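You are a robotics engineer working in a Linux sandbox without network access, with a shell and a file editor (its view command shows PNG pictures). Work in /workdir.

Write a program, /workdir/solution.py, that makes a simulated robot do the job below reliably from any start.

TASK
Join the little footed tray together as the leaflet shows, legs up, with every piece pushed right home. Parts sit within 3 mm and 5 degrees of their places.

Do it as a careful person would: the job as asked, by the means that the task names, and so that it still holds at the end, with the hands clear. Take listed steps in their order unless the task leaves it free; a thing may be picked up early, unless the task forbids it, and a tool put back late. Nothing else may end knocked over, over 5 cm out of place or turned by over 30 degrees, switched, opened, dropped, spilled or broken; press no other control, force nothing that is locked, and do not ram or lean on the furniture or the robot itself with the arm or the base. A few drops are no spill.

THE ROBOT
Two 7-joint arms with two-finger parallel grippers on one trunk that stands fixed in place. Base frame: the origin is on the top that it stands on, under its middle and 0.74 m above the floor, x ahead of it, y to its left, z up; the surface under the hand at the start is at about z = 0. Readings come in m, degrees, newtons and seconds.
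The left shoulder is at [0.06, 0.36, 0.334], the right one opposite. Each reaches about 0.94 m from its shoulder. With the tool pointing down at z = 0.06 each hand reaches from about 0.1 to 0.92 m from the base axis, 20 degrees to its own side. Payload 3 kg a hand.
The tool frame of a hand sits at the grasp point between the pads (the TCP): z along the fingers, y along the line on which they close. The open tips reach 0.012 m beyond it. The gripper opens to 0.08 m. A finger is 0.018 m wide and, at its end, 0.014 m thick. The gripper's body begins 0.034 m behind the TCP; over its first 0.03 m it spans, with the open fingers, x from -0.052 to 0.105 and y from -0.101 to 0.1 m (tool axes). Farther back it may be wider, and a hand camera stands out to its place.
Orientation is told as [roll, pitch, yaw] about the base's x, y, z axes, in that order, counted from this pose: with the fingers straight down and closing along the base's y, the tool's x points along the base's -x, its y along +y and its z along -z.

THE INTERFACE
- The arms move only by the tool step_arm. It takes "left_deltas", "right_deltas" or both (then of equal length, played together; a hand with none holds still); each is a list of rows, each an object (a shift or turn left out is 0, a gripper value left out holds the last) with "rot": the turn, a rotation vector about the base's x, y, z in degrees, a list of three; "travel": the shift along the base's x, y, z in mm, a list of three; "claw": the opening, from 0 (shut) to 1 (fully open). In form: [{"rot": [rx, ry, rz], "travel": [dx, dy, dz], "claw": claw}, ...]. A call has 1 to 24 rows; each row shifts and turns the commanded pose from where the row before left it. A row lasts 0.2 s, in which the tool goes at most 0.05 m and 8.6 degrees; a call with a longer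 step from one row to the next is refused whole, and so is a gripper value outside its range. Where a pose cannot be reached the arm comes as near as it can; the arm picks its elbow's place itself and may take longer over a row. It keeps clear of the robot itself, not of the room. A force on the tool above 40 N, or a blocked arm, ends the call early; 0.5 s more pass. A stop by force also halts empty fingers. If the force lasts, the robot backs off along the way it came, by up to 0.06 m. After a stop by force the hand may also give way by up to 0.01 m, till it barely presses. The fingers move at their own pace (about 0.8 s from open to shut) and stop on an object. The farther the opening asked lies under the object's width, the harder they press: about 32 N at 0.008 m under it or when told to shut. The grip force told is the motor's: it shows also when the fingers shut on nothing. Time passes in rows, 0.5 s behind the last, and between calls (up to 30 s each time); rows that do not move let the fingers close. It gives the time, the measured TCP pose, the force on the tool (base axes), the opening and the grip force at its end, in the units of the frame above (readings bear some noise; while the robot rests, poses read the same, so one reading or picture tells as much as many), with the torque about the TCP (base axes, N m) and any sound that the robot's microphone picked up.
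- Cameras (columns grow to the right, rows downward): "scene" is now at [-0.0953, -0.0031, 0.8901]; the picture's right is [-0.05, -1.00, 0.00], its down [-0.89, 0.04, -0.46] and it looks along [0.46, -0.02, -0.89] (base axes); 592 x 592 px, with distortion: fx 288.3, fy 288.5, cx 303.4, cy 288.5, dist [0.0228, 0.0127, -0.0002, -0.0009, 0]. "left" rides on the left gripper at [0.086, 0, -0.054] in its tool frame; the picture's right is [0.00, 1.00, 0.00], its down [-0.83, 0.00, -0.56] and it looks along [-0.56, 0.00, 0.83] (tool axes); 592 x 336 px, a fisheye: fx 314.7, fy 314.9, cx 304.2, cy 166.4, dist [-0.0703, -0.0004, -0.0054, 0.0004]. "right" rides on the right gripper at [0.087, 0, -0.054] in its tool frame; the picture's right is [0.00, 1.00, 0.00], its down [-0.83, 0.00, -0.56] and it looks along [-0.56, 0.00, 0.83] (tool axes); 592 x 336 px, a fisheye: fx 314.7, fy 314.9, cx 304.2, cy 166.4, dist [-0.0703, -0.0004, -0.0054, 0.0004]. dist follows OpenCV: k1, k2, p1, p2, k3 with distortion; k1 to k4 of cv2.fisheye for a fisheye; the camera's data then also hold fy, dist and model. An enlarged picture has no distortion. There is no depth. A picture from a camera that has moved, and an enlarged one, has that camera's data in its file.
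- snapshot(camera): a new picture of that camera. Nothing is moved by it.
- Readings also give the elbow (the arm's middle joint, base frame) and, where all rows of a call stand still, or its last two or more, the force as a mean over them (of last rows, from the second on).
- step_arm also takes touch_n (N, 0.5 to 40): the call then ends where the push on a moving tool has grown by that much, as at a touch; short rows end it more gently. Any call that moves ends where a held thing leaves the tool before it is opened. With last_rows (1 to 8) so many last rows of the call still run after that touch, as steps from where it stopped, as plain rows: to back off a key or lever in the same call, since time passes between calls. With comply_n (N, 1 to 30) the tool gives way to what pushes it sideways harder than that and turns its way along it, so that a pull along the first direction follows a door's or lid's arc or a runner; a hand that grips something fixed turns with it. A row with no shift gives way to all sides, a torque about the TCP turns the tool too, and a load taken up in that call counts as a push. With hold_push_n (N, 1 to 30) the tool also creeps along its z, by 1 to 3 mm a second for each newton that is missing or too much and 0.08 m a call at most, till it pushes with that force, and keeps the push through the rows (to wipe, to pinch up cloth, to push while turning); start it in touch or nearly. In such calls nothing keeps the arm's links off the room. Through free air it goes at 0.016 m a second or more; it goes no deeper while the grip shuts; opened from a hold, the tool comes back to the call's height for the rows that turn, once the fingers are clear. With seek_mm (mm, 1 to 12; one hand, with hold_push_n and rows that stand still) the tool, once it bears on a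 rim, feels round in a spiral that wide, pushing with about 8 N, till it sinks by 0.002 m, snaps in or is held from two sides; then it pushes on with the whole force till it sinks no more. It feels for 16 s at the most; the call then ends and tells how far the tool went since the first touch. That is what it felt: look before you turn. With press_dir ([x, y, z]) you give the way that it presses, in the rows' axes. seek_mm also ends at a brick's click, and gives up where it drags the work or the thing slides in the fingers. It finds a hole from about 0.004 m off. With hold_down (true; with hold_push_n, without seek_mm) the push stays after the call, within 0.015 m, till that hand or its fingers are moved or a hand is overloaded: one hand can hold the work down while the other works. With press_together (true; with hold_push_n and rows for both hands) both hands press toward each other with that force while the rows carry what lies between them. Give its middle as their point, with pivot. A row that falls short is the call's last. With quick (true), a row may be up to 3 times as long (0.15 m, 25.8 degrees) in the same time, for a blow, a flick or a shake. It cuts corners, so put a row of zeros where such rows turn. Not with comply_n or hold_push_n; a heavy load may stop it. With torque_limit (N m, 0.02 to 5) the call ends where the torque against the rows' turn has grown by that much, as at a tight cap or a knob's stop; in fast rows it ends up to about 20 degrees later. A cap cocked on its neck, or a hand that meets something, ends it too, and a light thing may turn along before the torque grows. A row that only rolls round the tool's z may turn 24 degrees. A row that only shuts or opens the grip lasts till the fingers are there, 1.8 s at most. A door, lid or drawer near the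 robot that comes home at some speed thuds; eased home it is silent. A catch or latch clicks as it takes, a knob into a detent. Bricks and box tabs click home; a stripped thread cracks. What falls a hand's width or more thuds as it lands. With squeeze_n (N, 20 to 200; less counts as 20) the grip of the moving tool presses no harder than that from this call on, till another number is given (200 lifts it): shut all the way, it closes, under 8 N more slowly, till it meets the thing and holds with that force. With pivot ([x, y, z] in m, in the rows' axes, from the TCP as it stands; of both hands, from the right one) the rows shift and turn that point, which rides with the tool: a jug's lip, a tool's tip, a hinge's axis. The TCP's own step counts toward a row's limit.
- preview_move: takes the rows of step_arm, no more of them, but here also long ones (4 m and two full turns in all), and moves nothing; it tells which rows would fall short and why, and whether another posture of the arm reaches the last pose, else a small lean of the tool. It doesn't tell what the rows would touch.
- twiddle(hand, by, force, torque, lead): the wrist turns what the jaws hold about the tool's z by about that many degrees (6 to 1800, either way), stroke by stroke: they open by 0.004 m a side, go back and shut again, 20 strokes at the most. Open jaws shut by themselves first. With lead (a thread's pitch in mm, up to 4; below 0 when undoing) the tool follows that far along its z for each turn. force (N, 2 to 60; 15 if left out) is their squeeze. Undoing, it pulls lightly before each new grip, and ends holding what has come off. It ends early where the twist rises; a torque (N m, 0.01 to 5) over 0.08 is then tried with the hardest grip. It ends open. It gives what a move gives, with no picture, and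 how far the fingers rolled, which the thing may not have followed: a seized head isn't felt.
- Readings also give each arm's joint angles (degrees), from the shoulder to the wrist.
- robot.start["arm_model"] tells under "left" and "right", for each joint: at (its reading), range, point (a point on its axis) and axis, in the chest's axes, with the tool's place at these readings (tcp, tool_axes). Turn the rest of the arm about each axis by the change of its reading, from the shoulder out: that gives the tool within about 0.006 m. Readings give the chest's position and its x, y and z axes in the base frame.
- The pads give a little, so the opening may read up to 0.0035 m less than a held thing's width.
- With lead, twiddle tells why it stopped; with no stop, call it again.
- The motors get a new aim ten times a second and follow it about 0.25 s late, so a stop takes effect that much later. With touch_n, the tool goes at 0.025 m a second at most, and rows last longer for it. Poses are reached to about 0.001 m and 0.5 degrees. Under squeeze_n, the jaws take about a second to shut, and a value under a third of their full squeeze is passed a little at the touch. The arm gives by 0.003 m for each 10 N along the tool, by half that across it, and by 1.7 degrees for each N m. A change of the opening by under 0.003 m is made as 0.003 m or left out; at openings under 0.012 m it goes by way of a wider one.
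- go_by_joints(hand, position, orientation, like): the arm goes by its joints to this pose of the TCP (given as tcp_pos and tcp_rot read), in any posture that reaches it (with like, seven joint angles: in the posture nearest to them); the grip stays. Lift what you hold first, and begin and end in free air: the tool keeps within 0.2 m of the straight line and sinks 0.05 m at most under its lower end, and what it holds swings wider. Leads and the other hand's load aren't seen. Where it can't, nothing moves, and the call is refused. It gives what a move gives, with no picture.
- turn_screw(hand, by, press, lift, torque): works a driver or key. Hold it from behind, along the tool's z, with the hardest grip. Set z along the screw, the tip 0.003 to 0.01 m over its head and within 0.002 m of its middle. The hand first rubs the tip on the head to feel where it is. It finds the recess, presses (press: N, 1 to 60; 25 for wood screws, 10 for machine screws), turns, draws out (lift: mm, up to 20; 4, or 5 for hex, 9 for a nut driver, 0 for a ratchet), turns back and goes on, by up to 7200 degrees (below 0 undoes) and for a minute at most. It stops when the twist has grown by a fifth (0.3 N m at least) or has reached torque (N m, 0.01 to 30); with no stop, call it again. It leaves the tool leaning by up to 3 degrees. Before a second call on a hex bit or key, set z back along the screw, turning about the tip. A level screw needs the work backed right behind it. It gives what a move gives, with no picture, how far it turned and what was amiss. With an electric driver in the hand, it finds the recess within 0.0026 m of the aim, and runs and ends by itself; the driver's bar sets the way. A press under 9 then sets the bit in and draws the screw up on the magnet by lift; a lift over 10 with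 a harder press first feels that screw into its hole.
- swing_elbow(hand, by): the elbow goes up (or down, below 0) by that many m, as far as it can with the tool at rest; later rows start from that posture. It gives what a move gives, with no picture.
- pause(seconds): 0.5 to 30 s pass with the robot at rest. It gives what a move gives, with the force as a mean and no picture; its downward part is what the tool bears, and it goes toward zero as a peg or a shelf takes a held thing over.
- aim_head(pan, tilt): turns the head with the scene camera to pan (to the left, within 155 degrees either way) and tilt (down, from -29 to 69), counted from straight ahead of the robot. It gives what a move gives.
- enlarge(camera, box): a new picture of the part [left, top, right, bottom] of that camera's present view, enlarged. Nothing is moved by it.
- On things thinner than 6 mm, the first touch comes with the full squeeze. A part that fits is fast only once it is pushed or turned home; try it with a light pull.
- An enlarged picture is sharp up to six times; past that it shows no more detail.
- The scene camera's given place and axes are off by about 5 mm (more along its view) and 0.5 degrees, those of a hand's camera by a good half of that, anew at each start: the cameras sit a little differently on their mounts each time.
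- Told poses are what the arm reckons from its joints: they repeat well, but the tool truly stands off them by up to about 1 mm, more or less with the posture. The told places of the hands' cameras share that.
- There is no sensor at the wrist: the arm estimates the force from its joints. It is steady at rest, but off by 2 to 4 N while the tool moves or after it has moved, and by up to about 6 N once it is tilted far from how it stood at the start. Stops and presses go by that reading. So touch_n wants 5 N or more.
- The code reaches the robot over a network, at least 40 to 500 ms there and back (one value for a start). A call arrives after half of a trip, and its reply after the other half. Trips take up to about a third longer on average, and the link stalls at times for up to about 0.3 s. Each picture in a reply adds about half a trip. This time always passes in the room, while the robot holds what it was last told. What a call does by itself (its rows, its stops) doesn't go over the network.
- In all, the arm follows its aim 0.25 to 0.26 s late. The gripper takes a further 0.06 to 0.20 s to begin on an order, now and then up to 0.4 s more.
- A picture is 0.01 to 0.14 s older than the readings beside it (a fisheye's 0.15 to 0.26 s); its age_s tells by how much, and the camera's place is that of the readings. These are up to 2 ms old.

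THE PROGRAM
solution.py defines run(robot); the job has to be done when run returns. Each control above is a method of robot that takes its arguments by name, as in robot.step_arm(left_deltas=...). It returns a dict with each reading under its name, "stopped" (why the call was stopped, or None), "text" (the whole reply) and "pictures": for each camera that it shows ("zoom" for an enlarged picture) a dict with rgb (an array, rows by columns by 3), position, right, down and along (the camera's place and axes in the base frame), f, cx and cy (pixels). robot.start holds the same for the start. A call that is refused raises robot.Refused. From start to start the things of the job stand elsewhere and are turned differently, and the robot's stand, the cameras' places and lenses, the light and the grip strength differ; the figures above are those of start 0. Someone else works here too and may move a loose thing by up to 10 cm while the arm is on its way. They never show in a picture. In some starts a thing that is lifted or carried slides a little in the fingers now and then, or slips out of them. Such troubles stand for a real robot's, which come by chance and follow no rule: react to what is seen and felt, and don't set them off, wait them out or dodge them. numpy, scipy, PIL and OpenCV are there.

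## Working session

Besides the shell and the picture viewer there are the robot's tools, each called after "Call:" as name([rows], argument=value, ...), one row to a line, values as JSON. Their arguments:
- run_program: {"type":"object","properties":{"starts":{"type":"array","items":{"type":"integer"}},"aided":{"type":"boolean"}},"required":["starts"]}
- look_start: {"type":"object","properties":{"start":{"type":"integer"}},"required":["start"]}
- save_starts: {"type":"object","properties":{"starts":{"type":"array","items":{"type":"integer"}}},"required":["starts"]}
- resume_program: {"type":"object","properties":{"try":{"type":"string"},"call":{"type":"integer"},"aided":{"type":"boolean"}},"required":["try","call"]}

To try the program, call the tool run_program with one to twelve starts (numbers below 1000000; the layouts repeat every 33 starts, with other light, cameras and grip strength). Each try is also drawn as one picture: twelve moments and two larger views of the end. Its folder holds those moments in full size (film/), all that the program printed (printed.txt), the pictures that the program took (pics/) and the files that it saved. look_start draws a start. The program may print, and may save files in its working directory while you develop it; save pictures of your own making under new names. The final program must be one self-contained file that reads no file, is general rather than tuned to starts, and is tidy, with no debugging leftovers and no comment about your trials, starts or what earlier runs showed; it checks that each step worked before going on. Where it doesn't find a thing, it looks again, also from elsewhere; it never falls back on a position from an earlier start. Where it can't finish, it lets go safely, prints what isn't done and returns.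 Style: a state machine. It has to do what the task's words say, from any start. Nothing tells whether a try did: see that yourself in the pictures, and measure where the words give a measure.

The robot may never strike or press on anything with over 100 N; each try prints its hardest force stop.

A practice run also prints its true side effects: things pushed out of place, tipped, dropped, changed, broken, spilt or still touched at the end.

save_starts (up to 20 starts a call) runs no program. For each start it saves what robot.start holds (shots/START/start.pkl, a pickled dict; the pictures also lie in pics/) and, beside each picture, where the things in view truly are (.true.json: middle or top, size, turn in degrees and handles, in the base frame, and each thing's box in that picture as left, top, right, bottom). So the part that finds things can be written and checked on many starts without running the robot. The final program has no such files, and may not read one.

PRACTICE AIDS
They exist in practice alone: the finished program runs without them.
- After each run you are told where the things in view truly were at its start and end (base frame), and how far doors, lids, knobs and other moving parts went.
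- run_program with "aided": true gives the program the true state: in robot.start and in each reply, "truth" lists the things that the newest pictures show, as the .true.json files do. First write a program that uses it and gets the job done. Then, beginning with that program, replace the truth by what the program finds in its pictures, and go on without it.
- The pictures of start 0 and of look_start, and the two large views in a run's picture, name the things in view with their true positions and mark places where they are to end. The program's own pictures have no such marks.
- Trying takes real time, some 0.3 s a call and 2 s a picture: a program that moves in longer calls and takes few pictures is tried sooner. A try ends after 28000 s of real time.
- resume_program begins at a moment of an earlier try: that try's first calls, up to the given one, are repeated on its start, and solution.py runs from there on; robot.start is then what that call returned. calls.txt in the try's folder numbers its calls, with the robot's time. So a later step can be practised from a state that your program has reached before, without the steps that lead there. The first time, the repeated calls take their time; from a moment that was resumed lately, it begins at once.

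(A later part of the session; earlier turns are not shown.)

View /workdir/view/a.png

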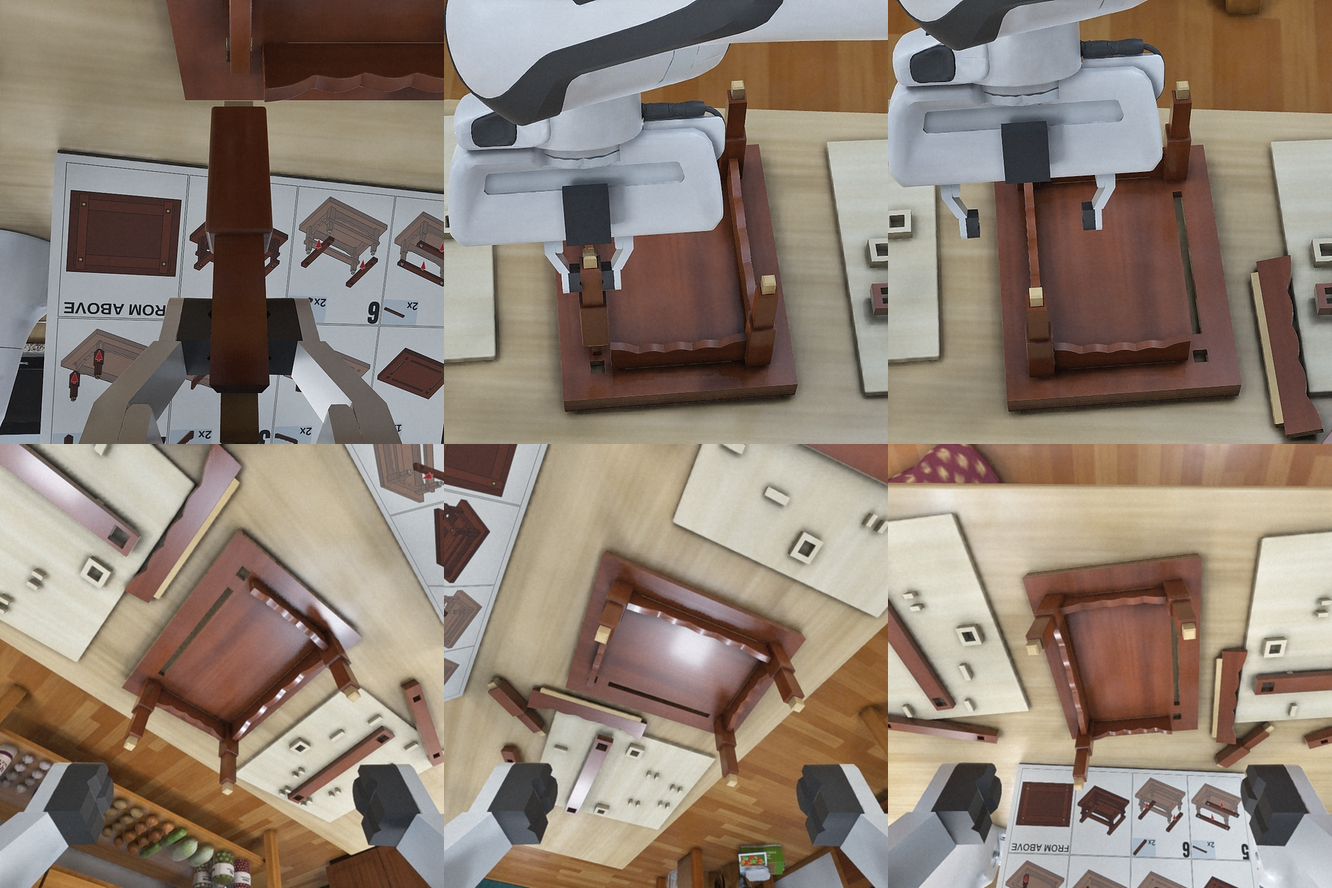

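```bash
cd /workdir && cp solution.py /tmp/final_b.py && cat > solution.py <<'EOF'
import numpy as np
def run(robot):
    def show(tag,r):
        extra=[l for l in r['text'].split('\n') if 'heard' in l or 'stopped' in l]
        print(tag,'%.1f'%r['clock'],np.round(np.array(r['left_tcp_pos'])*1000,1),r['left_tcp_rot'],r['left_force'],extra)
        return 'thud' in r['text']
    def truth():
        t=robot.snapshot(camera='scene')['truth']
        for x in (t if isinstance(t,list) else sum(t.values(),[])):
            if any(k in x['name'] for k in ('leg','apron','panel')): print('   ',{k:v for k,v in x.items() if k not in('box','size')})
    show('start',robot.start)
    for k in range(12):
        if show('press',robot.step_arm(left_deltas=[{'travel':[0,0,-0.75]}]*4)): break
        if show('unload',robot.step_arm(left_deltas=[{'travel':[0,0,1.5]}]*2)): break
    truth()
EOF
```

```text
(no output)
```

Call:
resume_program(try="040_start146", call=354, aided=true)

```text
start 146: the program ran to its end; ended at 686 s after 2 calls; force stops 0; side effects: sb leg0 on the floor; sb leg3 is still touched; picture: runs/041_start146/film.png
truly, at the start (base frame, m): footed tray panel middle [0.523, 0.077, 0.01], turned -41.0 degrees; square leg middle [0.352, -0.089, 0.07], turned 48.0 degrees; square leg middle [0.668, 0.188, 0.07], turned 50.0 degrees; square leg middle [0.219, -0.238, 0.07], turned 48.0 degrees; square leg middle [0.795, 0.343, 0.07], turned 50.0 degrees; long apron middle [0.325, -0.199, 0.028], turned 48.0 degrees; short apron middle [0.368, -0.236, 0.028], turned 48.0 degrees; long stretcher middle [0.243, -0.126, 0.022], turned 48.0 degrees; foot runner middle [0.185, -0.089, 0.023], turned -126.0 degrees; long apron middle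 [0.772, 0.232, 0.028], turned 50.0 degrees; short apron middle [0.816, 0.196, 0.028], turned 50.0 degrees; long stretcher middle [0.688, 0.302, 0.022], turned 50.0 degrees; foot runner middle [0.641, 0.341, 0.023], turned 50.0 degrees; second footed tray board middle [0.73, 0.267, 0.009], turned 50.0 degrees; footed tray leaflet middle [0.332, 0.389, 0.133], turned 49.0 degrees; first footed tray board middle [0.284, -0.162, 0.009], turned 48.0 degrees
truly, at the end (base frame, m): footed tray panel middle [0.524, 0.077, 0.01], turned -41.0 degrees; square leg middle [0.492, 0.197, 0.072], turned 48.0 degrees; square leg middle [0.219, -0.238, 0.07], turned 48.0 degrees; square leg middle [0.647, 0.061, 0.072], turned 49.0 degrees; long apron middle [0.552, -0.038, 0.035], turned -42.0 degrees; short apron middle [0.601, 0.009, 0.032], turned 49.0 degrees; long stretcher middle [0.243, -0.126, 0.022], turned 48.0 degrees; foot runner middle [0.185, -0.089, 0.023], turned -126.0 degrees; long apron middle [0.569, 0.13, 0.032], turned -41.0 degrees; short apron middle [0.446, 0.145, 0.032], turned 49.0 degrees; long stretcher middle [0.688, 0.302, 0.022], turned 50.0 degrees; foot runner middle [0.641, 0.341, 0.023], turned 50.0 degrees; second footed tray board middle [0.73, 0.267, 0.009], turned 50.0 degrees; first footed tray board middle [0.284, -0.162, 0.009], turned 48.0 degrees; footed tray leaflet middle [0.332, 0.389, 0.133], turned 49.0 degrees
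start 684.3 [648.   60.2 106.5] [-0.1, -0.2, -41.5] [-2.0, 1.9, 3.0] []
press 685.9 [648.3  59.9 106.5] [0.0, 0.0, -41.5] [-3.9, 3.9, 9.4] ['heard: thud, thud, thud, thud']
    {'name': 'footed tray panel', 'centre': [0.524, 0.077, 0.01], 'yaw': -41.0, 'tilt': 0, 'foot_top_z': [0.0, 0.02]}
    {'name': 'square leg', 'centre': [1.583, -1.1, -0.729], 'yaw': -11.0, 'tilt': 90, 'foot_top_z': [-0.74, -0.718]}
    {'name': 'square leg', 'centre': [0.492, 0.197, 0.072], 'yaw': 48.0, 'tilt': 0, 'foot_top_z': [0.012, 0.133]}
    {'name': 'square leg', 'centre': [0.219, -0.238, 0.07], 'yaw': 48.0, 'tilt': 0, 'foot_top_z': [0.01, 0.131]}
    {'name': 'square leg', 'centre': [0.647, 0.061, 0.072], 'yaw': 49.0, 'tilt': 0, 'foot_top_z': [0.012, 0.133]}
    {'name': 'long apron', 'centre': [0.552, -0.038, 0.035], 'yaw': -42.0, 'tilt': 176, 'foot_top_z': [0.009, 0.061]}
    {'name': 'short apron', 'centre': [0.601, 0.009, 0.032], 'yaw': 49.0, 'tilt': 0, 'foot_top_z': [0.012, 0.052]}
    {'name': 'long apron', 'centre': [0.569, 0.13, 0.032], 'yaw': -41.0, 'tilt': 0, 'foot_top_z': [0.012, 0.052]}
    {'name': 'short apron', 'centre': [0.446, 0.145, 0.032], 'yaw': 49.0, 'tilt': 0, 'foot_top_z': [0.012, 0.052]}
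```

```bash
cd /workdir && cat > /tmp/xhead.py <<'EOF'
import numpy as np
R=None
def show(tag,r,quiet=False):
    extra=[l for l in r['text'].split('\n') if 'heard' in l or 'stopped' in l]
    if extra or not quiet: print(tag,'%.1f'%r['clock'],np.round(np.array(r['left_tcp_pos'])*1000,1),r['left_force'],extra)
    if 'thud' in r['text']: raise StopIteration
def mv(tag,d,n=1,quiet=False,**k): show(tag,R.step_arm(left_deltas=[{'travel':[x/n for x in d]}]*n,**k),quiet)
def run(robot):
    global R; R=robot
    try: main()
    except StopIteration: print('BOOM')
EOF
cat /tmp/xhead.py - > solution.py <<'EOF'
def main():
    for k in range(8): mv('down',[0,0,-0.5])
    for k in range(10):
        mv('up',[0,0,4],2,True); mv('press',[0,0,-4],5,k>1)
EOF
```

```text
(no output)
```

Call:
resume_program(try="040_start146", call=354, aided=true)

```text
start 146: the program ran to its end; ended at 685 s after 1 calls; force stops 0; side effects: sb leg0 on the floor; sb leg3 is still touched; picture: runs/042_start146/film.png
truly, at the start (base frame, m): footed tray panel middle [0.523, 0.077, 0.01], turned -41.0 degrees; square leg middle [0.352, -0.089, 0.07], turned 48.0 degrees; square leg middle [0.668, 0.188, 0.07], turned 50.0 degrees; square leg middle [0.219, -0.238, 0.07], turned 48.0 degrees; square leg middle [0.795, 0.343, 0.07], turned 50.0 degrees; long apron middle [0.325, -0.199, 0.028], turned 48.0 degrees; short apron middle [0.368, -0.236, 0.028], turned 48.0 degrees; long stretcher middle [0.243, -0.126, 0.022], turned 48.0 degrees; foot runner middle [0.185, -0.089, 0.023], turned -126.0 degrees; long apron middle [0.772, 0.232, 0.028], turned 50.0 degrees; short apron middle [0.816, 0.196, 0.028], turned 50.0 degrees; long stretcher middle [0.688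, 0.302, 0.022], turned 50.0 degrees; foot runner middle [0.641, 0.341, 0.023], turned 50.0 degrees; second footed tray board middle [0.73, 0.267, 0.009], turned 50.0 degrees; footed tray leaflet middle [0.332, 0.389, 0.133], turned 49.0 degrees; first footed tray board middle [0.284, -0.162, 0.009], turned 48.0 degrees
truly, at the end (base frame, m): footed tray panel middle [0.524, 0.077, 0.01], turned -41.0 degrees; square leg middle [0.492, 0.197, 0.072], turned 48.0 degrees; square leg middle [0.219, -0.238, 0.07], turned 48.0 degrees; square leg middle [0.647, 0.061, 0.072], turned 49.0 degrees; long apron middle [0.552, -0.038, 0.035], turned -42.0 degrees; short apron middle [0.601, 0.009, 0.032], turned 49.0 degrees; long stretcher middle [0.243, -0.126, 0.022], turned 48.0 degrees; foot runner middle [0.185, -0.089, 0.023], turned -126.0 degrees; long apron middle [0.569, 0.13, 0.032], turned -41.0 degrees; short apron middle [0.446, 0.145, 0.032], turned 49.0 degrees; long stretcher middle [0.688, 0.302, 0.022], turned 50.0 degrees; foot runner middle [0.641, 0.341, 0.023], turned 50.0 degrees; second footed tray board middle [0.73, 0.267, 0.009], turned 50.0 degrees; first footed tray board middle [0.284, -0.162, 0.009], turned 48.0 degrees; footed tray leaflet middle [0.332, 0.389, 0.133], turned 49.0 degrees
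down 685.3 [648.   60.2 106.5] [-2.0, 1.8, 2.8] ['heard: thud, thud, thud, thud']
BOOM
```

```bash
cd /workdir && cat >> /tmp/xhead.py <<'EOF'
def wait(): show('wait',R.pause(seconds=1.0),True)
EOF
cat /tmp/xhead.py - > solution.py <<'EOF'
def main():
    show('start',R.start)
    for k in range(7):
        mv('down',[0,0,-12.5/7],touch_n=9); wait()
    for k in range(15):
        mv('up',[0,0,12.5],3,True); mv('down',[0,0,-12.5],7,k>1,touch_n=9); wait()
EOF
```

```text
(no output)
```

Call:
resume_program(try="040_start146", call=353, aided=true)

```text
start 146: the program ran to its end; ended at 785 s after 59 calls; force stops 0; side effects: sb leg3 is still touched; picture: runs/043_start146/film.png
truly, at the start (base frame, m): footed tray panel middle [0.523, 0.077, 0.01], turned -41.0 degrees; square leg middle [0.352, -0.089, 0.07], turned 48.0 degrees; square leg middle [0.668, 0.188, 0.07], turned 50.0 degrees; square leg middle [0.219, -0.238, 0.07], turned 48.0 degrees; square leg middle [0.795, 0.343, 0.07], turned 50.0 degrees; long apron middle [0.325, -0.199, 0.028], turned 48.0 degrees; short apron middle [0.368, -0.236, 0.028], turned 48.0 degrees; long stretcher middle [0.243, -0.126, 0.022], turned 48.0 degrees; foot runner middle [0.185, -0.089, 0.023], turned -126.0 degrees; long apron middle [0.772, 0.232, 0.028], turned 50.0 degrees; short apron middle [0.816, 0.196, 0.028], turned 50.0 degrees; long stretcher middle [0.688, 0.302, 0.022], turned 50.0 degrees; foot runner middle [0.641, 0.341, 0.023], turned 50.0 degrees; second footed tray board middle [0.73, 0.267, 0.009], turned 50.0 degrees; footed tray leaflet middle [0.332, 0.389, 0.133], turned 49.0 degrees; first footed tray board middle [0.284, -0.162, 0.009], turned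 48.0 degrees
truly, at the end (base frame, m): footed tray panel middle [0.523, 0.077, 0.01], turned -41.0 degrees; square leg middle [0.554, -0.044, 0.072], turned 139.0 degrees; square leg middle [0.492, 0.197, 0.072], turned 49.0 degrees; square leg middle [0.219, -0.238, 0.07], turned 48.0 degrees; square leg middle [0.647, 0.061, 0.072], turned 49.0 degrees; long apron middle [0.477, 0.025, 0.032], turned 139.0 degrees; short apron middle [0.6, 0.009, 0.032], turned 49.0 degrees; long stretcher middle [0.243, -0.126, 0.022], turned 48.0 degrees; foot runner middle [0.185, -0.089, 0.023], turned -126.0 degrees; long apron middle [0.569, 0.129, 0.032], turned -41.0 degrees; short apron middle [0.445, 0.144, 0.032], turned 49.0 degrees; long stretcher middle [0.688, 0.302, 0.022], turned 50.0 degrees; foot runner middle [0.641, 0.341, 0.023], turned 50.0 degrees; second footed tray board middle [0.73, 0.267, 0.009], turned 50.0 degrees; first footed tray board middle [0.284, -0.162, 0.009], turned 48.0 degrees; footed tray leaflet middle [0.332, 0.389, 0.133], turned 49.0 degrees
start 682.1 [647.8  60.2 117.6] [-0.2, 1.0, 0.0] []
down 683.1 [647.5  60.4 115.2] [-0.1, 1.3, -0.2] []
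down 685.9 [647.8  60.2 114.2] [0.0, 1.0, -0.3] []
down 688.7 [647.7  60.3 111.7] [-0.3, 1.4, -0.7] []
down 691.6 [647.9  60.4 110.1] [0.1, 1.2, -0.9] []
down 694.5 [648.1  60.5 108.6] [0.2, 0.7, -0.9] []
down 697.4 [647.9  60.7 107.1] [0.0, 0.5, -0.4] []
down 700.2 [648.   60.6 106.6] [-0.9, 1.1, 3.6] []
down 705.6 [647.5  60.2 106.5] [-0.8, 2.3, 4.1] []
down 711.1 [647.5  60.2 106.4] [0.2, 1.3, 2.3] []
```

```bash
cd /workdir && cat /tmp/xhead.py - > solution.py <<'EOF'
def main():
    mv('down',[0,0,-12.3],7,touch_n=9); wait()
    rng=np.random.default_rng(1); at=np.zeros(3)
    toB=np.array([-0.66,-0.75,0]); toC=np.array([-0.75,0.66,0])
    for k in range(60):
        a,b=rng.uniform(-1.2,1.2,2).round(1); new=a*toB+b*toC
        R.step_arm(left_deltas=[{'travel':[0,0,6.15]}]*2+[{'travel':(new-at).tolist()}]); at=new
        try: mv('down',[0,0,-12.3],7,True,touch_n=9); mv('press',[0,0,0],1,True)
        except StopIteration: print('at',k,a,b); raise
        z=R.pause(seconds=0.5)['left_tcp_pos'][2]
        if k%15==0: print(k,a,b,z)
EOF
```

```text
(no output)
```

Call:
resume_program(try="040_start146", call=353)

```text
start 146: the program ran to its end; ended at 686 s after 2 calls; force stops 0; side effects: sb leg0 on the floor; sb leg3 is still touched; picture: runs/044_start146/film.png
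truly, at the start (base frame, m): footed tray panel middle [0.523, 0.077, 0.01], turned -41.0 degrees; square leg middle [0.352, -0.089, 0.07], turned 48.0 degrees; square leg middle [0.668, 0.188, 0.07], turned 50.0 degrees; square leg middle [0.219, -0.238, 0.07], turned 48.0 degrees; square leg middle [0.795, 0.343, 0.07], turned 50.0 degrees; long apron middle [0.325, -0.199, 0.028], turned 48.0 degrees; short apron middle [0.368, -0.236, 0.028], turned 48.0 degrees; long stretcher middle [0.243, -0.126, 0.022], turned 48.0 degrees; foot runner middle [0.185, -0.089, 0.023], turned -126.0 degrees; long apron middle [0.772, 0.232, 0.028], turned 50.0 degrees; short apron middle [0.816, 0.196, 0.028], turned 50.0 degrees; long stretcher middle [0.688, 0.302, 0.022], turned 50.0 degrees; foot runner middle [0.641, 0.341, 0.023], turned 50.0 degrees; second footed tray board middle [0.73, 0.267, 0.009], turned 50.0 degrees; footed tray leaflet middle [0.332, 0.389, 0.133], turned 49.0 degrees; first footed tray board middle [0.284, -0.162, 0.009], turned 48.0 degrees
truly, at the end (base frame, m): footed tray panel middle [0.524, 0.077, 0.01], turned -41.0 degrees; square leg middle [1.583, -1.1, -0.729], turned -11.0 degrees; square leg middle [0.492, 0.197, 0.072], turned 48.0 degrees; square leg middle [0.219, -0.238, 0.07], turned 48.0 degrees; square leg middle [0.647, 0.061, 0.072], turned 49.0 degrees; long apron middle [0.552, -0.038, 0.035], turned -42.0 degrees; short apron middle [0.601, 0.009, 0.032], turned 49.0 degrees; long stretcher middle [0.243, -0.126, 0.022], turned 48.0 degrees; foot runner middle [0.185, -0.089, 0.023], turned -126.0 degrees; long apron middle [0.569, 0.13, 0.032], turned -41.0 degrees; short apron middle [0.446, 0.145, 0.032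], turned 49.0 degrees; long stretcher middle [0.688, 0.302, 0.022], turned 50.0 degrees; foot runner middle [0.641, 0.341, 0.023], turned 50.0 degrees; second footed tray board middle [0.73, 0.267, 0.009], turned 50.0 degrees; first footed tray board middle [0.284, -0.162, 0.009], turned 48.0 degrees; footed tray leaflet middle [0.332, 0.389, 0.133], turned 49.0 degrees
down 684.3 [647.7  60.4 106.5] [-2.0, 1.9, 3.0] []
wait 686.1 [647.8  60.4 106.5] [-1.9, 1.8, 2.8] ['heard: thud, thud, thud, thud']
BOOM
```

```bash
cd /workdir && cat /tmp/xhead.py - > solution.py <<'EOF'
def main():
    mv('aside',[0.66*0.9,0.75*0.9,0]); mv('down',[0,0,-12.5],7,touch_n=9); wait()
EOF
```

```text
(no output)
```

Call:
resume_program(try="040_start146", call=353)

```text
start 146: the program ran to its end; ended at 687 s after 3 calls; force stops 0; side effects: sb leg3 is still touched; picture: runs/045_start146/film.png
truly, at the start (base frame, m): footed tray panel middle [0.523, 0.077, 0.01], turned -41.0 degrees; square leg middle [0.352, -0.089, 0.07], turned 48.0 degrees; square leg middle [0.668, 0.188, 0.07], turned 50.0 degrees; square leg middle [0.219, -0.238, 0.07], turned 48.0 degrees; square leg middle [0.795, 0.343, 0.07], turned 50.0 degrees; long apron middle [0.325, -0.199, 0.028], turned 48.0 degrees; short apron middle [0.368, -0.236, 0.028], turned 48.0 degrees; long stretcher middle [0.243, -0.126, 0.022], turned 48.0 degrees; foot runner middle [0.185, -0.089, 0.023], turned -126.0 degrees; long apron middle [0.772, 0.232, 0.028], turned 50.0 degrees; short apron middle [0.816, 0.196, 0.028], turned 50.0 degrees; long stretcher middle [0.688, 0.302, 0.022], turned 50.0 degrees; foot runner middle [0.641, 0.341, 0.023], turned 50.0 degrees; second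 footed tray board middle [0.73, 0.267, 0.009], turned 50.0 degrees; footed tray leaflet middle [0.332, 0.389, 0.133], turned 49.0 degrees; first footed tray board middle [0.284, -0.162, 0.009], turned 48.0 degrees
truly, at the end (base frame, m): footed tray panel middle [0.524, 0.077, 0.01], turned -41.0 degrees; square leg middle [0.555, -0.044, 0.072], turned 139.0 degrees; square leg middle [0.492, 0.197, 0.072], turned 49.0 degrees; square leg middle [0.219, -0.238, 0.07], turned 48.0 degrees; square leg middle [0.647, 0.062, 0.072], turned 49.0 degrees; long apron middle [0.478, 0.024, 0.032], turned 139.0 degrees; short apron middle [0.601, 0.009, 0.032], turned 49.0 degrees; long stretcher middle [0.243, -0.126, 0.022], turned 48.0 degrees; foot runner middle [0.185, -0.089, 0.023], turned -126.0 degrees; long apron middle [0.57, 0.129, 0.032], turned -41.0 degrees; short apron middle [0.446, 0.144, 0.032], turned 49.0 degrees; long stretcher middle [0.688, 0.302, 0.022], turned 50.0 degrees; foot runner middle [0.641, 0.341, 0.023], turned 50.0 degrees; second footed tray board middle [0.73, 0.267, 0.009], turned 50.0 degrees; first footed tray board middle [0.284, -0.162, 0.009], turned 48.0 degrees; footed tray leaflet middle [0.332, 0.389, 0.133], turned 49.0 degrees
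aside 683.1 [647.5  61.5 117.4] [-0.2, 1.0, 0.2] []
down 685.3 [647.9  61.  106.6] [-1.7, 2.3, 4.7] []
```

```bash
cd /workdir && cat /tmp/xhead.py - > solution.py <<'EOF'
def main():
    R.pause(seconds=3); mv('down',[0,0,-12.5],7,touch_n=9); wait()
EOF
```

```text
(no output)
```

Call:
resume_program(try="040_start146", call=353)

```text
start 146: the program ran to its end; ended at 690 s after 3 calls; force stops 0; side effects: sb leg0 on the floor; sb leg3 is still touched; picture: runs/046_start146/film.png
truly, at the start (base frame, m): footed tray panel middle [0.523, 0.077, 0.01], turned -41.0 degrees; square leg middle [0.352, -0.089, 0.07], turned 48.0 degrees; square leg middle [0.668, 0.188, 0.07], turned 50.0 degrees; square leg middle [0.219, -0.238, 0.07], turned 48.0 degrees; square leg middle [0.795, 0.343, 0.07], turned 50.0 degrees; long apron middle [0.325, -0.199, 0.028], turned 48.0 degrees; short apron middle [0.368, -0.236, 0.028], turned 48.0 degrees; long stretcher middle [0.243, -0.126, 0.022], turned 48.0 degrees; foot runner middle [0.185, -0.089, 0.023], turned -126.0 degrees; long apron middle [0.772, 0.232, 0.028], turned 50.0 degrees; short apron middle [0.816, 0.196, 0.028], turned 50.0 degrees; long stretcher middle [0.688, 0.302, 0.022], turned 50.0 degrees; foot runner middle [0.641, 0.341, 0.023], turned 50.0 degrees; second footed tray board middle [0.73, 0.267, 0.009], turned 50.0 degrees; footed tray leaflet middle [0.332, 0.389, 0.133], turned 49.0 degrees; first footed tray board middle [0.284, -0.162, 0.009], turned 48.0 degrees
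truly, at the end (base frame, m): footed tray panel middle [0.524, 0.077, 0.01], turned -41.0 degrees; square leg middle [1.748, -1.262, -0.729], turned 58.0 degrees; square leg middle [0.492, 0.197, 0.072], turned 49.0 degrees; square leg middle [0.219, -0.238, 0.07], turned 48.0 degrees; square leg middle [0.647, 0.062, 0.072], turned 49.0 degrees; long apron middle [0.549, -0.04, 0.033], turned -48.0 degrees; short apron middle [0.601, 0.009, 0.032], turned 49.0 degrees; long stretcher middle [0.243, -0.126, 0.022], turned 48.0 degrees; foot runner middle [0.185, -0.089, 0.023], turned -126.0 degrees; long apron middle [0.569, 0.13, 0.032], turned -41.0 degrees; short apron middle [0.446, 0.145, 0.032], turned 49.0 degrees; long stretcher middle [0.688, 0.302, 0.022], turned 50.0 degrees; foot runner middle [0.641, 0.341, 0.023], turned 50.0 degrees; second footed tray board middle [0.73, 0.267, 0.009], turned 50.0 degrees; first footed tray board middle [0.284, -0.162, 0.009], turned 48.0 degrees; footed tray leaflet middle [0.332, 0.389, 0.133], turned 49.0 degrees
down 688.1 [648.2  60.3 106.7] [-1.2, 0.1, 4.0] []
wait 690.0 [648.2  60.3 106.7] [-1.1, 0.0, 4.2] ['heard: thud, thud, thud']
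BOOM
```

```bash
cd /workdir && cat /tmp/xhead.py - > solution.py <<'EOF'
def main():
    mv('down',[0,0,-12.5*5/7],5,touch_n=9); wait()
    mv('rest',[0,0,-12.5*2/7],2,touch_n=9); wait()
    mv('press',[0,0,-3],4); wait()
    mv('unload',[0,0,4],2); wait()
    for d in ([-0.66,-0.75,0],[0.75,-0.66,0],[-0.75,0.66,0],[0.66,0.75,0]):
        mv('side',np.array(d)*2.5,3); wait(); mv('back',np.array(d)*-2.5,3,True); wait()
EOF
```

```text
(no output)
```

Call:
resume_program(try="040_start146", call=353)

```text
start 146: the program ran to its end; ended at 705 s after 14 calls; force stops 0; side effects: sb leg0 on the floor; sb leg3 is still touched; picture: runs/047_start146/film.png
truly, at the start (base frame, m): footed tray panel middle [0.523, 0.077, 0.01], turned -41.0 degrees; square leg middle [0.352, -0.089, 0.07], turned 48.0 degrees; square leg middle [0.668, 0.188, 0.07], turned 50.0 degrees; square leg middle [0.219, -0.238, 0.07], turned 48.0 degrees; square leg middle [0.795, 0.343, 0.07], turned 50.0 degrees; long apron middle [0.325, -0.199, 0.028], turned 48.0 degrees; short apron middle [0.368, -0.236, 0.028], turned 48.0 degrees; long stretcher middle [0.243, -0.126, 0.022], turned 48.0 degrees; foot runner middle [0.185, -0.089, 0.023], turned -126.0 degrees; long apron middle [0.772, 0.232, 0.028], turned 50.0 degrees; short apron middle [0.816, 0.196, 0.028], turned 50.0 degrees; long stretcher middle [0.688, 0.302, 0.022], turned 50.0 degrees; foot runner middle [0.641, 0.341, 0.023], turned 50.0 degrees; second footed tray board middle [0.73, 0.267, 0.009], turned 50.0 degrees; footed tray leaflet middle [0.332, 0.389, 0.133], turned 49.0 degrees; first footed tray board middle [0.284, -0.162, 0.009], turned 48.0 degrees
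truly, at the end (base frame, m): footed tray panel middle [0.524, 0.077, 0.01], turned -41.0 degrees; square leg middle [1.573, -1.128, -0.729], turned -128.0 degrees; square leg middle [0.492, 0.197, 0.072], turned 49.0 degrees; square leg middle [0.219, -0.238, 0.07], turned 48.0 degrees; square leg middle [0.648, 0.06, 0.072], turned 49.0 degrees; long apron middle [0.536, -0.035, 0.035], turned -43.0 degrees; short apron middle [0.601, 0.009, 0.032], turned 49.0 degrees; long stretcher middle [0.243, -0.126, 0.022], turned 48.0 degrees; foot runner middle [0.185, -0.089, 0.023], turned -126.0 degrees; long apron middle [0.57, 0.129, 0.032], turned -41.0 degrees; short apron middle [0.446, 0.145, 0.032], turned 49.0 degrees; long stretcher middle [0.688, 0.302, 0.022], turned 50.0 degrees; foot runner middle [0.641, 0.341, 0.023], turned 50.0 degrees; second footed tray board middle [0.73, 0.267, 0.009], turned 50.0 degrees; first footed tray board middle [0.284, -0.162, 0.009], turned 48.0 degrees; footed tray leaflet middle [0.332, 0.389, 0.133], turned 49.0 degrees
down 683.9 [647.6  60.6 108.6] [-0.7, 1.0, -0.9] []
rest 687.0 [648.   60.2 106.8] [-1.0, 1.4, 2.5] []
press 690.4 [648.2  59.9 106.8] [-3.4, 3.2, 10.3] []
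unload 693.5 [647.7  60.1 106.8] [-0.6, 1.7, 2.4] []
side 696.8 [646.7  59.2 107. ] [2.7, 2.8, 2.9] []
side 703.3 [648.5  58.8 106.5] [-1.1, 3.0, 4.0] []
wait 705.1 [648.5  58.7 106.5] [-0.9, 2.8, 3.9] ['heard: thud, thud, thud, thud']
BOOM
```

```bash
cd /workdir && cat /tmp/xhead.py - > solution.py <<'EOF'
def main():
    mv('aside',[-0.66*0.9,-0.75*0.9,0]); mv('down',[0,0,-12.5],7,touch_n=9); wait()
EOF
```

```text
(no output)
```

Call:
resume_program(try="040_start146", call=353)

```text
start 146: the program ran to its end; ended at 687 s after 3 calls; force stops 0; side effects: sb leg3 is still touched; picture: runs/048_start146/film.png
truly, at the start (base frame, m): footed tray panel middle [0.523, 0.077, 0.01], turned -41.0 degrees; square leg middle [0.352, -0.089, 0.07], turned 48.0 degrees; square leg middle [0.668, 0.188, 0.07], turned 50.0 degrees; square leg middle [0.219, -0.238, 0.07], turned 48.0 degrees; square leg middle [0.795, 0.343, 0.07], turned 50.0 degrees; long apron middle [0.325, -0.199, 0.028], turned 48.0 degrees; short apron middle [0.368, -0.236, 0.028], turned 48.0 degrees; long stretcher middle [0.243, -0.126, 0.022], turned 48.0 degrees; foot runner middle [0.185, -0.089, 0.023], turned -126.0 degrees; long apron middle [0.772, 0.232, 0.028], turned 50.0 degrees; short apron middle [0.816, 0.196, 0.028], turned 50.0 degrees; long stretcher middle [0.688, 0.302, 0.022], turned 50.0 degrees; foot runner middle [0.641, 0.341, 0.023], turned 50.0 degrees; second footed tray board middle [0.73, 0.267, 0.009], turned 50.0 degrees; footed tray leaflet middle [0.332, 0.389, 0.133], turned 49.0 degrees; first footed tray board middle [0.284, -0.162, 0.009], turned 48.0 degrees
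truly, at the end (base frame, m): footed tray panel middle [0.523, 0.077, 0.01], turned -41.0 degrees; square leg middle [0.555, -0.044, 0.072], turned 139.0 degrees; square leg middle [0.492, 0.197, 0.072], turned 49.0 degrees; square leg middle [0.219, -0.238, 0.07], turned 48.0 degrees; square leg middle [0.647, 0.061, 0.072], turned 49.0 degrees; long apron middle [0.477, 0.024, 0.032], turned 139.0 degrees; short apron middle [0.601, 0.008, 0.032], turned 49.0 degrees; long stretcher middle [0.243, -0.126, 0.022], turned 48.0 degrees; foot runner middle [0.185, -0.089, 0.023], turned -126.0 degrees; long apron middle [0.57, 0.129, 0.032], turned -41.0 degrees; short apron middle [0.446, 0.144, 0.032], turned 49.0 degrees; long stretcher middle [0.688, 0.302, 0.022], turned 50.0 degrees; foot runner middle [0.641, 0.341, 0.023], turned 50.0 degrees; second footed tray board middle [0.73, 0.267, 0.009], turned 50.0 degrees; first footed tray board middle [0.284, -0.162, 0.009], turned 48.0 degrees; footed tray leaflet middle [0.332, 0.389, 0.133], turned 49.0 degrees
aside 683.1 [646.6  59.7 117.5] [0.3, 1.7, -0.2] []
down 685.3 [647.3  60.2 106.6] [-0.5, 2.8, 4.5] []
```

```bash
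cd /workdir && cat /tmp/xhead.py - > solution.py <<'EOF'
import cv2
def main():
    d=np.array([0.656,0.755]); xp=np.array([0.755,-0.656]); ims=[]
    for n,gap in enumerate((np.array([554.4,-44.])-11.3*xp,)):
        p=gap-130*d
        R.go_by_joints(hand='right',position=[p[0]/1e3,p[1]/1e3,0.25],orientation=[0,-15,49],like=[30,20,0,110,0,80,0])
        for k in range(2):
            r=R.pause(seconds=0.5); e=np.r_[p,95]-np.array(r['right_tcp_pos'])*1e3
            R.step_arm(right_deltas=[{'travel':(e/6).tolist()}]*6)
        for s in (0,-3,6):
            r=R.step_arm(right_deltas=[{'travel':[s*xp[0],s*xp[1],0]}]); R.pause(seconds=0.5)
            ims.append(R.enlarge(camera='right',box=[276,232,332,288])['pictures']['zoom']['rgb'])
        ims.append(cv2.resize(R.snapshot(camera='right')['pictures']['right']['rgb'],ims[0].shape[1::-1]))
    cv2.imwrite('gap.png',np.vstack([np.hstack(ims[:2]),np.hstack(ims[2:])])[...,::-1])
EOF
```

```text
(no output)
```

Call:
resume_program(try="040_start146", call=353)

```text
start 146: the program ran to its end; ended at 701 s after 15 calls; force stops 0; side effects: sb leg3 is still touched; picture: runs/049_start146/film.png
truly, at the start (base frame, m): footed tray panel middle [0.523, 0.077, 0.01], turned -41.0 degrees; square leg middle [0.352, -0.089, 0.07], turned 48.0 degrees; square leg middle [0.668, 0.188, 0.07], turned 50.0 degrees; square leg middle [0.219, -0.238, 0.07], turned 48.0 degrees; square leg middle [0.795, 0.343, 0.07], turned 50.0 degrees; long apron middle [0.325, -0.199, 0.028], turned 48.0 degrees; short apron middle [0.368, -0.236, 0.028], turned 48.0 degrees; long stretcher middle [0.243, -0.126, 0.022], turned 48.0 degrees; foot runner middle [0.185, -0.089, 0.023], turned -126.0 degrees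; long apron middle [0.772, 0.232, 0.028], turned 50.0 degrees; short apron middle [0.816, 0.196, 0.028], turned 50.0 degrees; long stretcher middle [0.688, 0.302, 0.022], turned 50.0 degrees; foot runner middle [0.641, 0.341, 0.023], turned 50.0 degrees; second footed tray board middle [0.73, 0.267, 0.009], turned 50.0 degrees; footed tray leaflet middle [0.332, 0.389, 0.133], turned 49.0 degrees; first footed tray board middle [0.284, -0.162, 0.009], turned 48.0 degrees
truly, at the end (base frame, m): footed tray panel middle [0.523, 0.077, 0.01], turned -41.0 degrees; square leg middle [0.554, -0.044, 0.072], turned 139.0 degrees; square leg middle [0.492, 0.197, 0.072], turned 49.0 degrees; square leg middle [0.219, -0.238, 0.07], turned 48.0 degrees; square leg middle [0.647, 0.061, 0.083], turned 49.0 degrees; long apron middle [0.477, 0.024, 0.032], turned 139.0 degrees; short apron middle [0.601, 0.008, 0.032], turned 49.0 degrees; long stretcher middle [0.243, -0.126, 0.022], turned 48.0 degrees; foot runner middle [0.185, -0.089, 0.023], turned -126.0 degrees; long apron middle [0.57, 0.129, 0.032], turned -41.0 degrees; short apron middle [0.446, 0.145, 0.032], turned 49.0 degrees; long stretcher middle [0.688, 0.302, 0.022], turned 50.0 degrees; foot runner middle [0.641, 0.341, 0.023], turned 50.0 degrees; first footed tray board middle [0.284, -0.162, 0.009], turned 48.0 degrees; second footed tray board middle [0.73, 0.267, 0.009], turned 50.0 degrees; footed tray leaflet middle [0.332, 0.389, 0.133], turned 49.0 degrees
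```

```bash
cd /workdir && ls && cat build.sh && wc -l src/*.py && ls runs | tail -15
```

```text
build.sh
cases
collect.py
exp.py
gb.sh
m1.py
m2.py
m3.py
m4.py
m5.py
m6.py
m7.py
pics
runs
shots
solution.py
src
src_v1
src_v2
src_v3
src_v4
src_v5
src_v6
src_v7
src_v8
src_v9
start0
t1.py
t10.py
t11.py
t12.py
t13.py
t14.py
t15.py
t16.py
t17.py
t18.py
t19.py
t2.py
t20.py
t21.py
t22.py
t23.py
t3.py
t30.py
t31.py
t32.py
t33.py
t34.py
t35.py
t36.py
t37.py
t38.py
t39.py
t4.py
t40.py
t41.py
t42.py
t5.py
t6.py
t7.py
t8.py
t9.py
tools
view
#!/bin/bash
# build.sh [dev|final] [extra.py]
cd /workdir
if [ "$1" = final ]; then cat src/[a-y]_*.py > solution.py; else cat src/[a-y]_*.py src/z_dev.py $2 > solution.py; fi
python -c "import solution" && wc -l solution.py
   294 src/a_geometry.py
   108 src/b_kinds.py
   290 src/c_vision.py
   147 src/d_hunt.py
   274 src/e_arm.py
   441 src/f_plan.py
   527 src/g_states.py
    86 src/z_dev.py
  2167 total
040_start110
040_start111
040_start112
040_start120
040_start122
040_start146
041_start146
042_start146
043_start146
044_start146
045_start146
046_start146
047_start146
048_start146
049_start146
```

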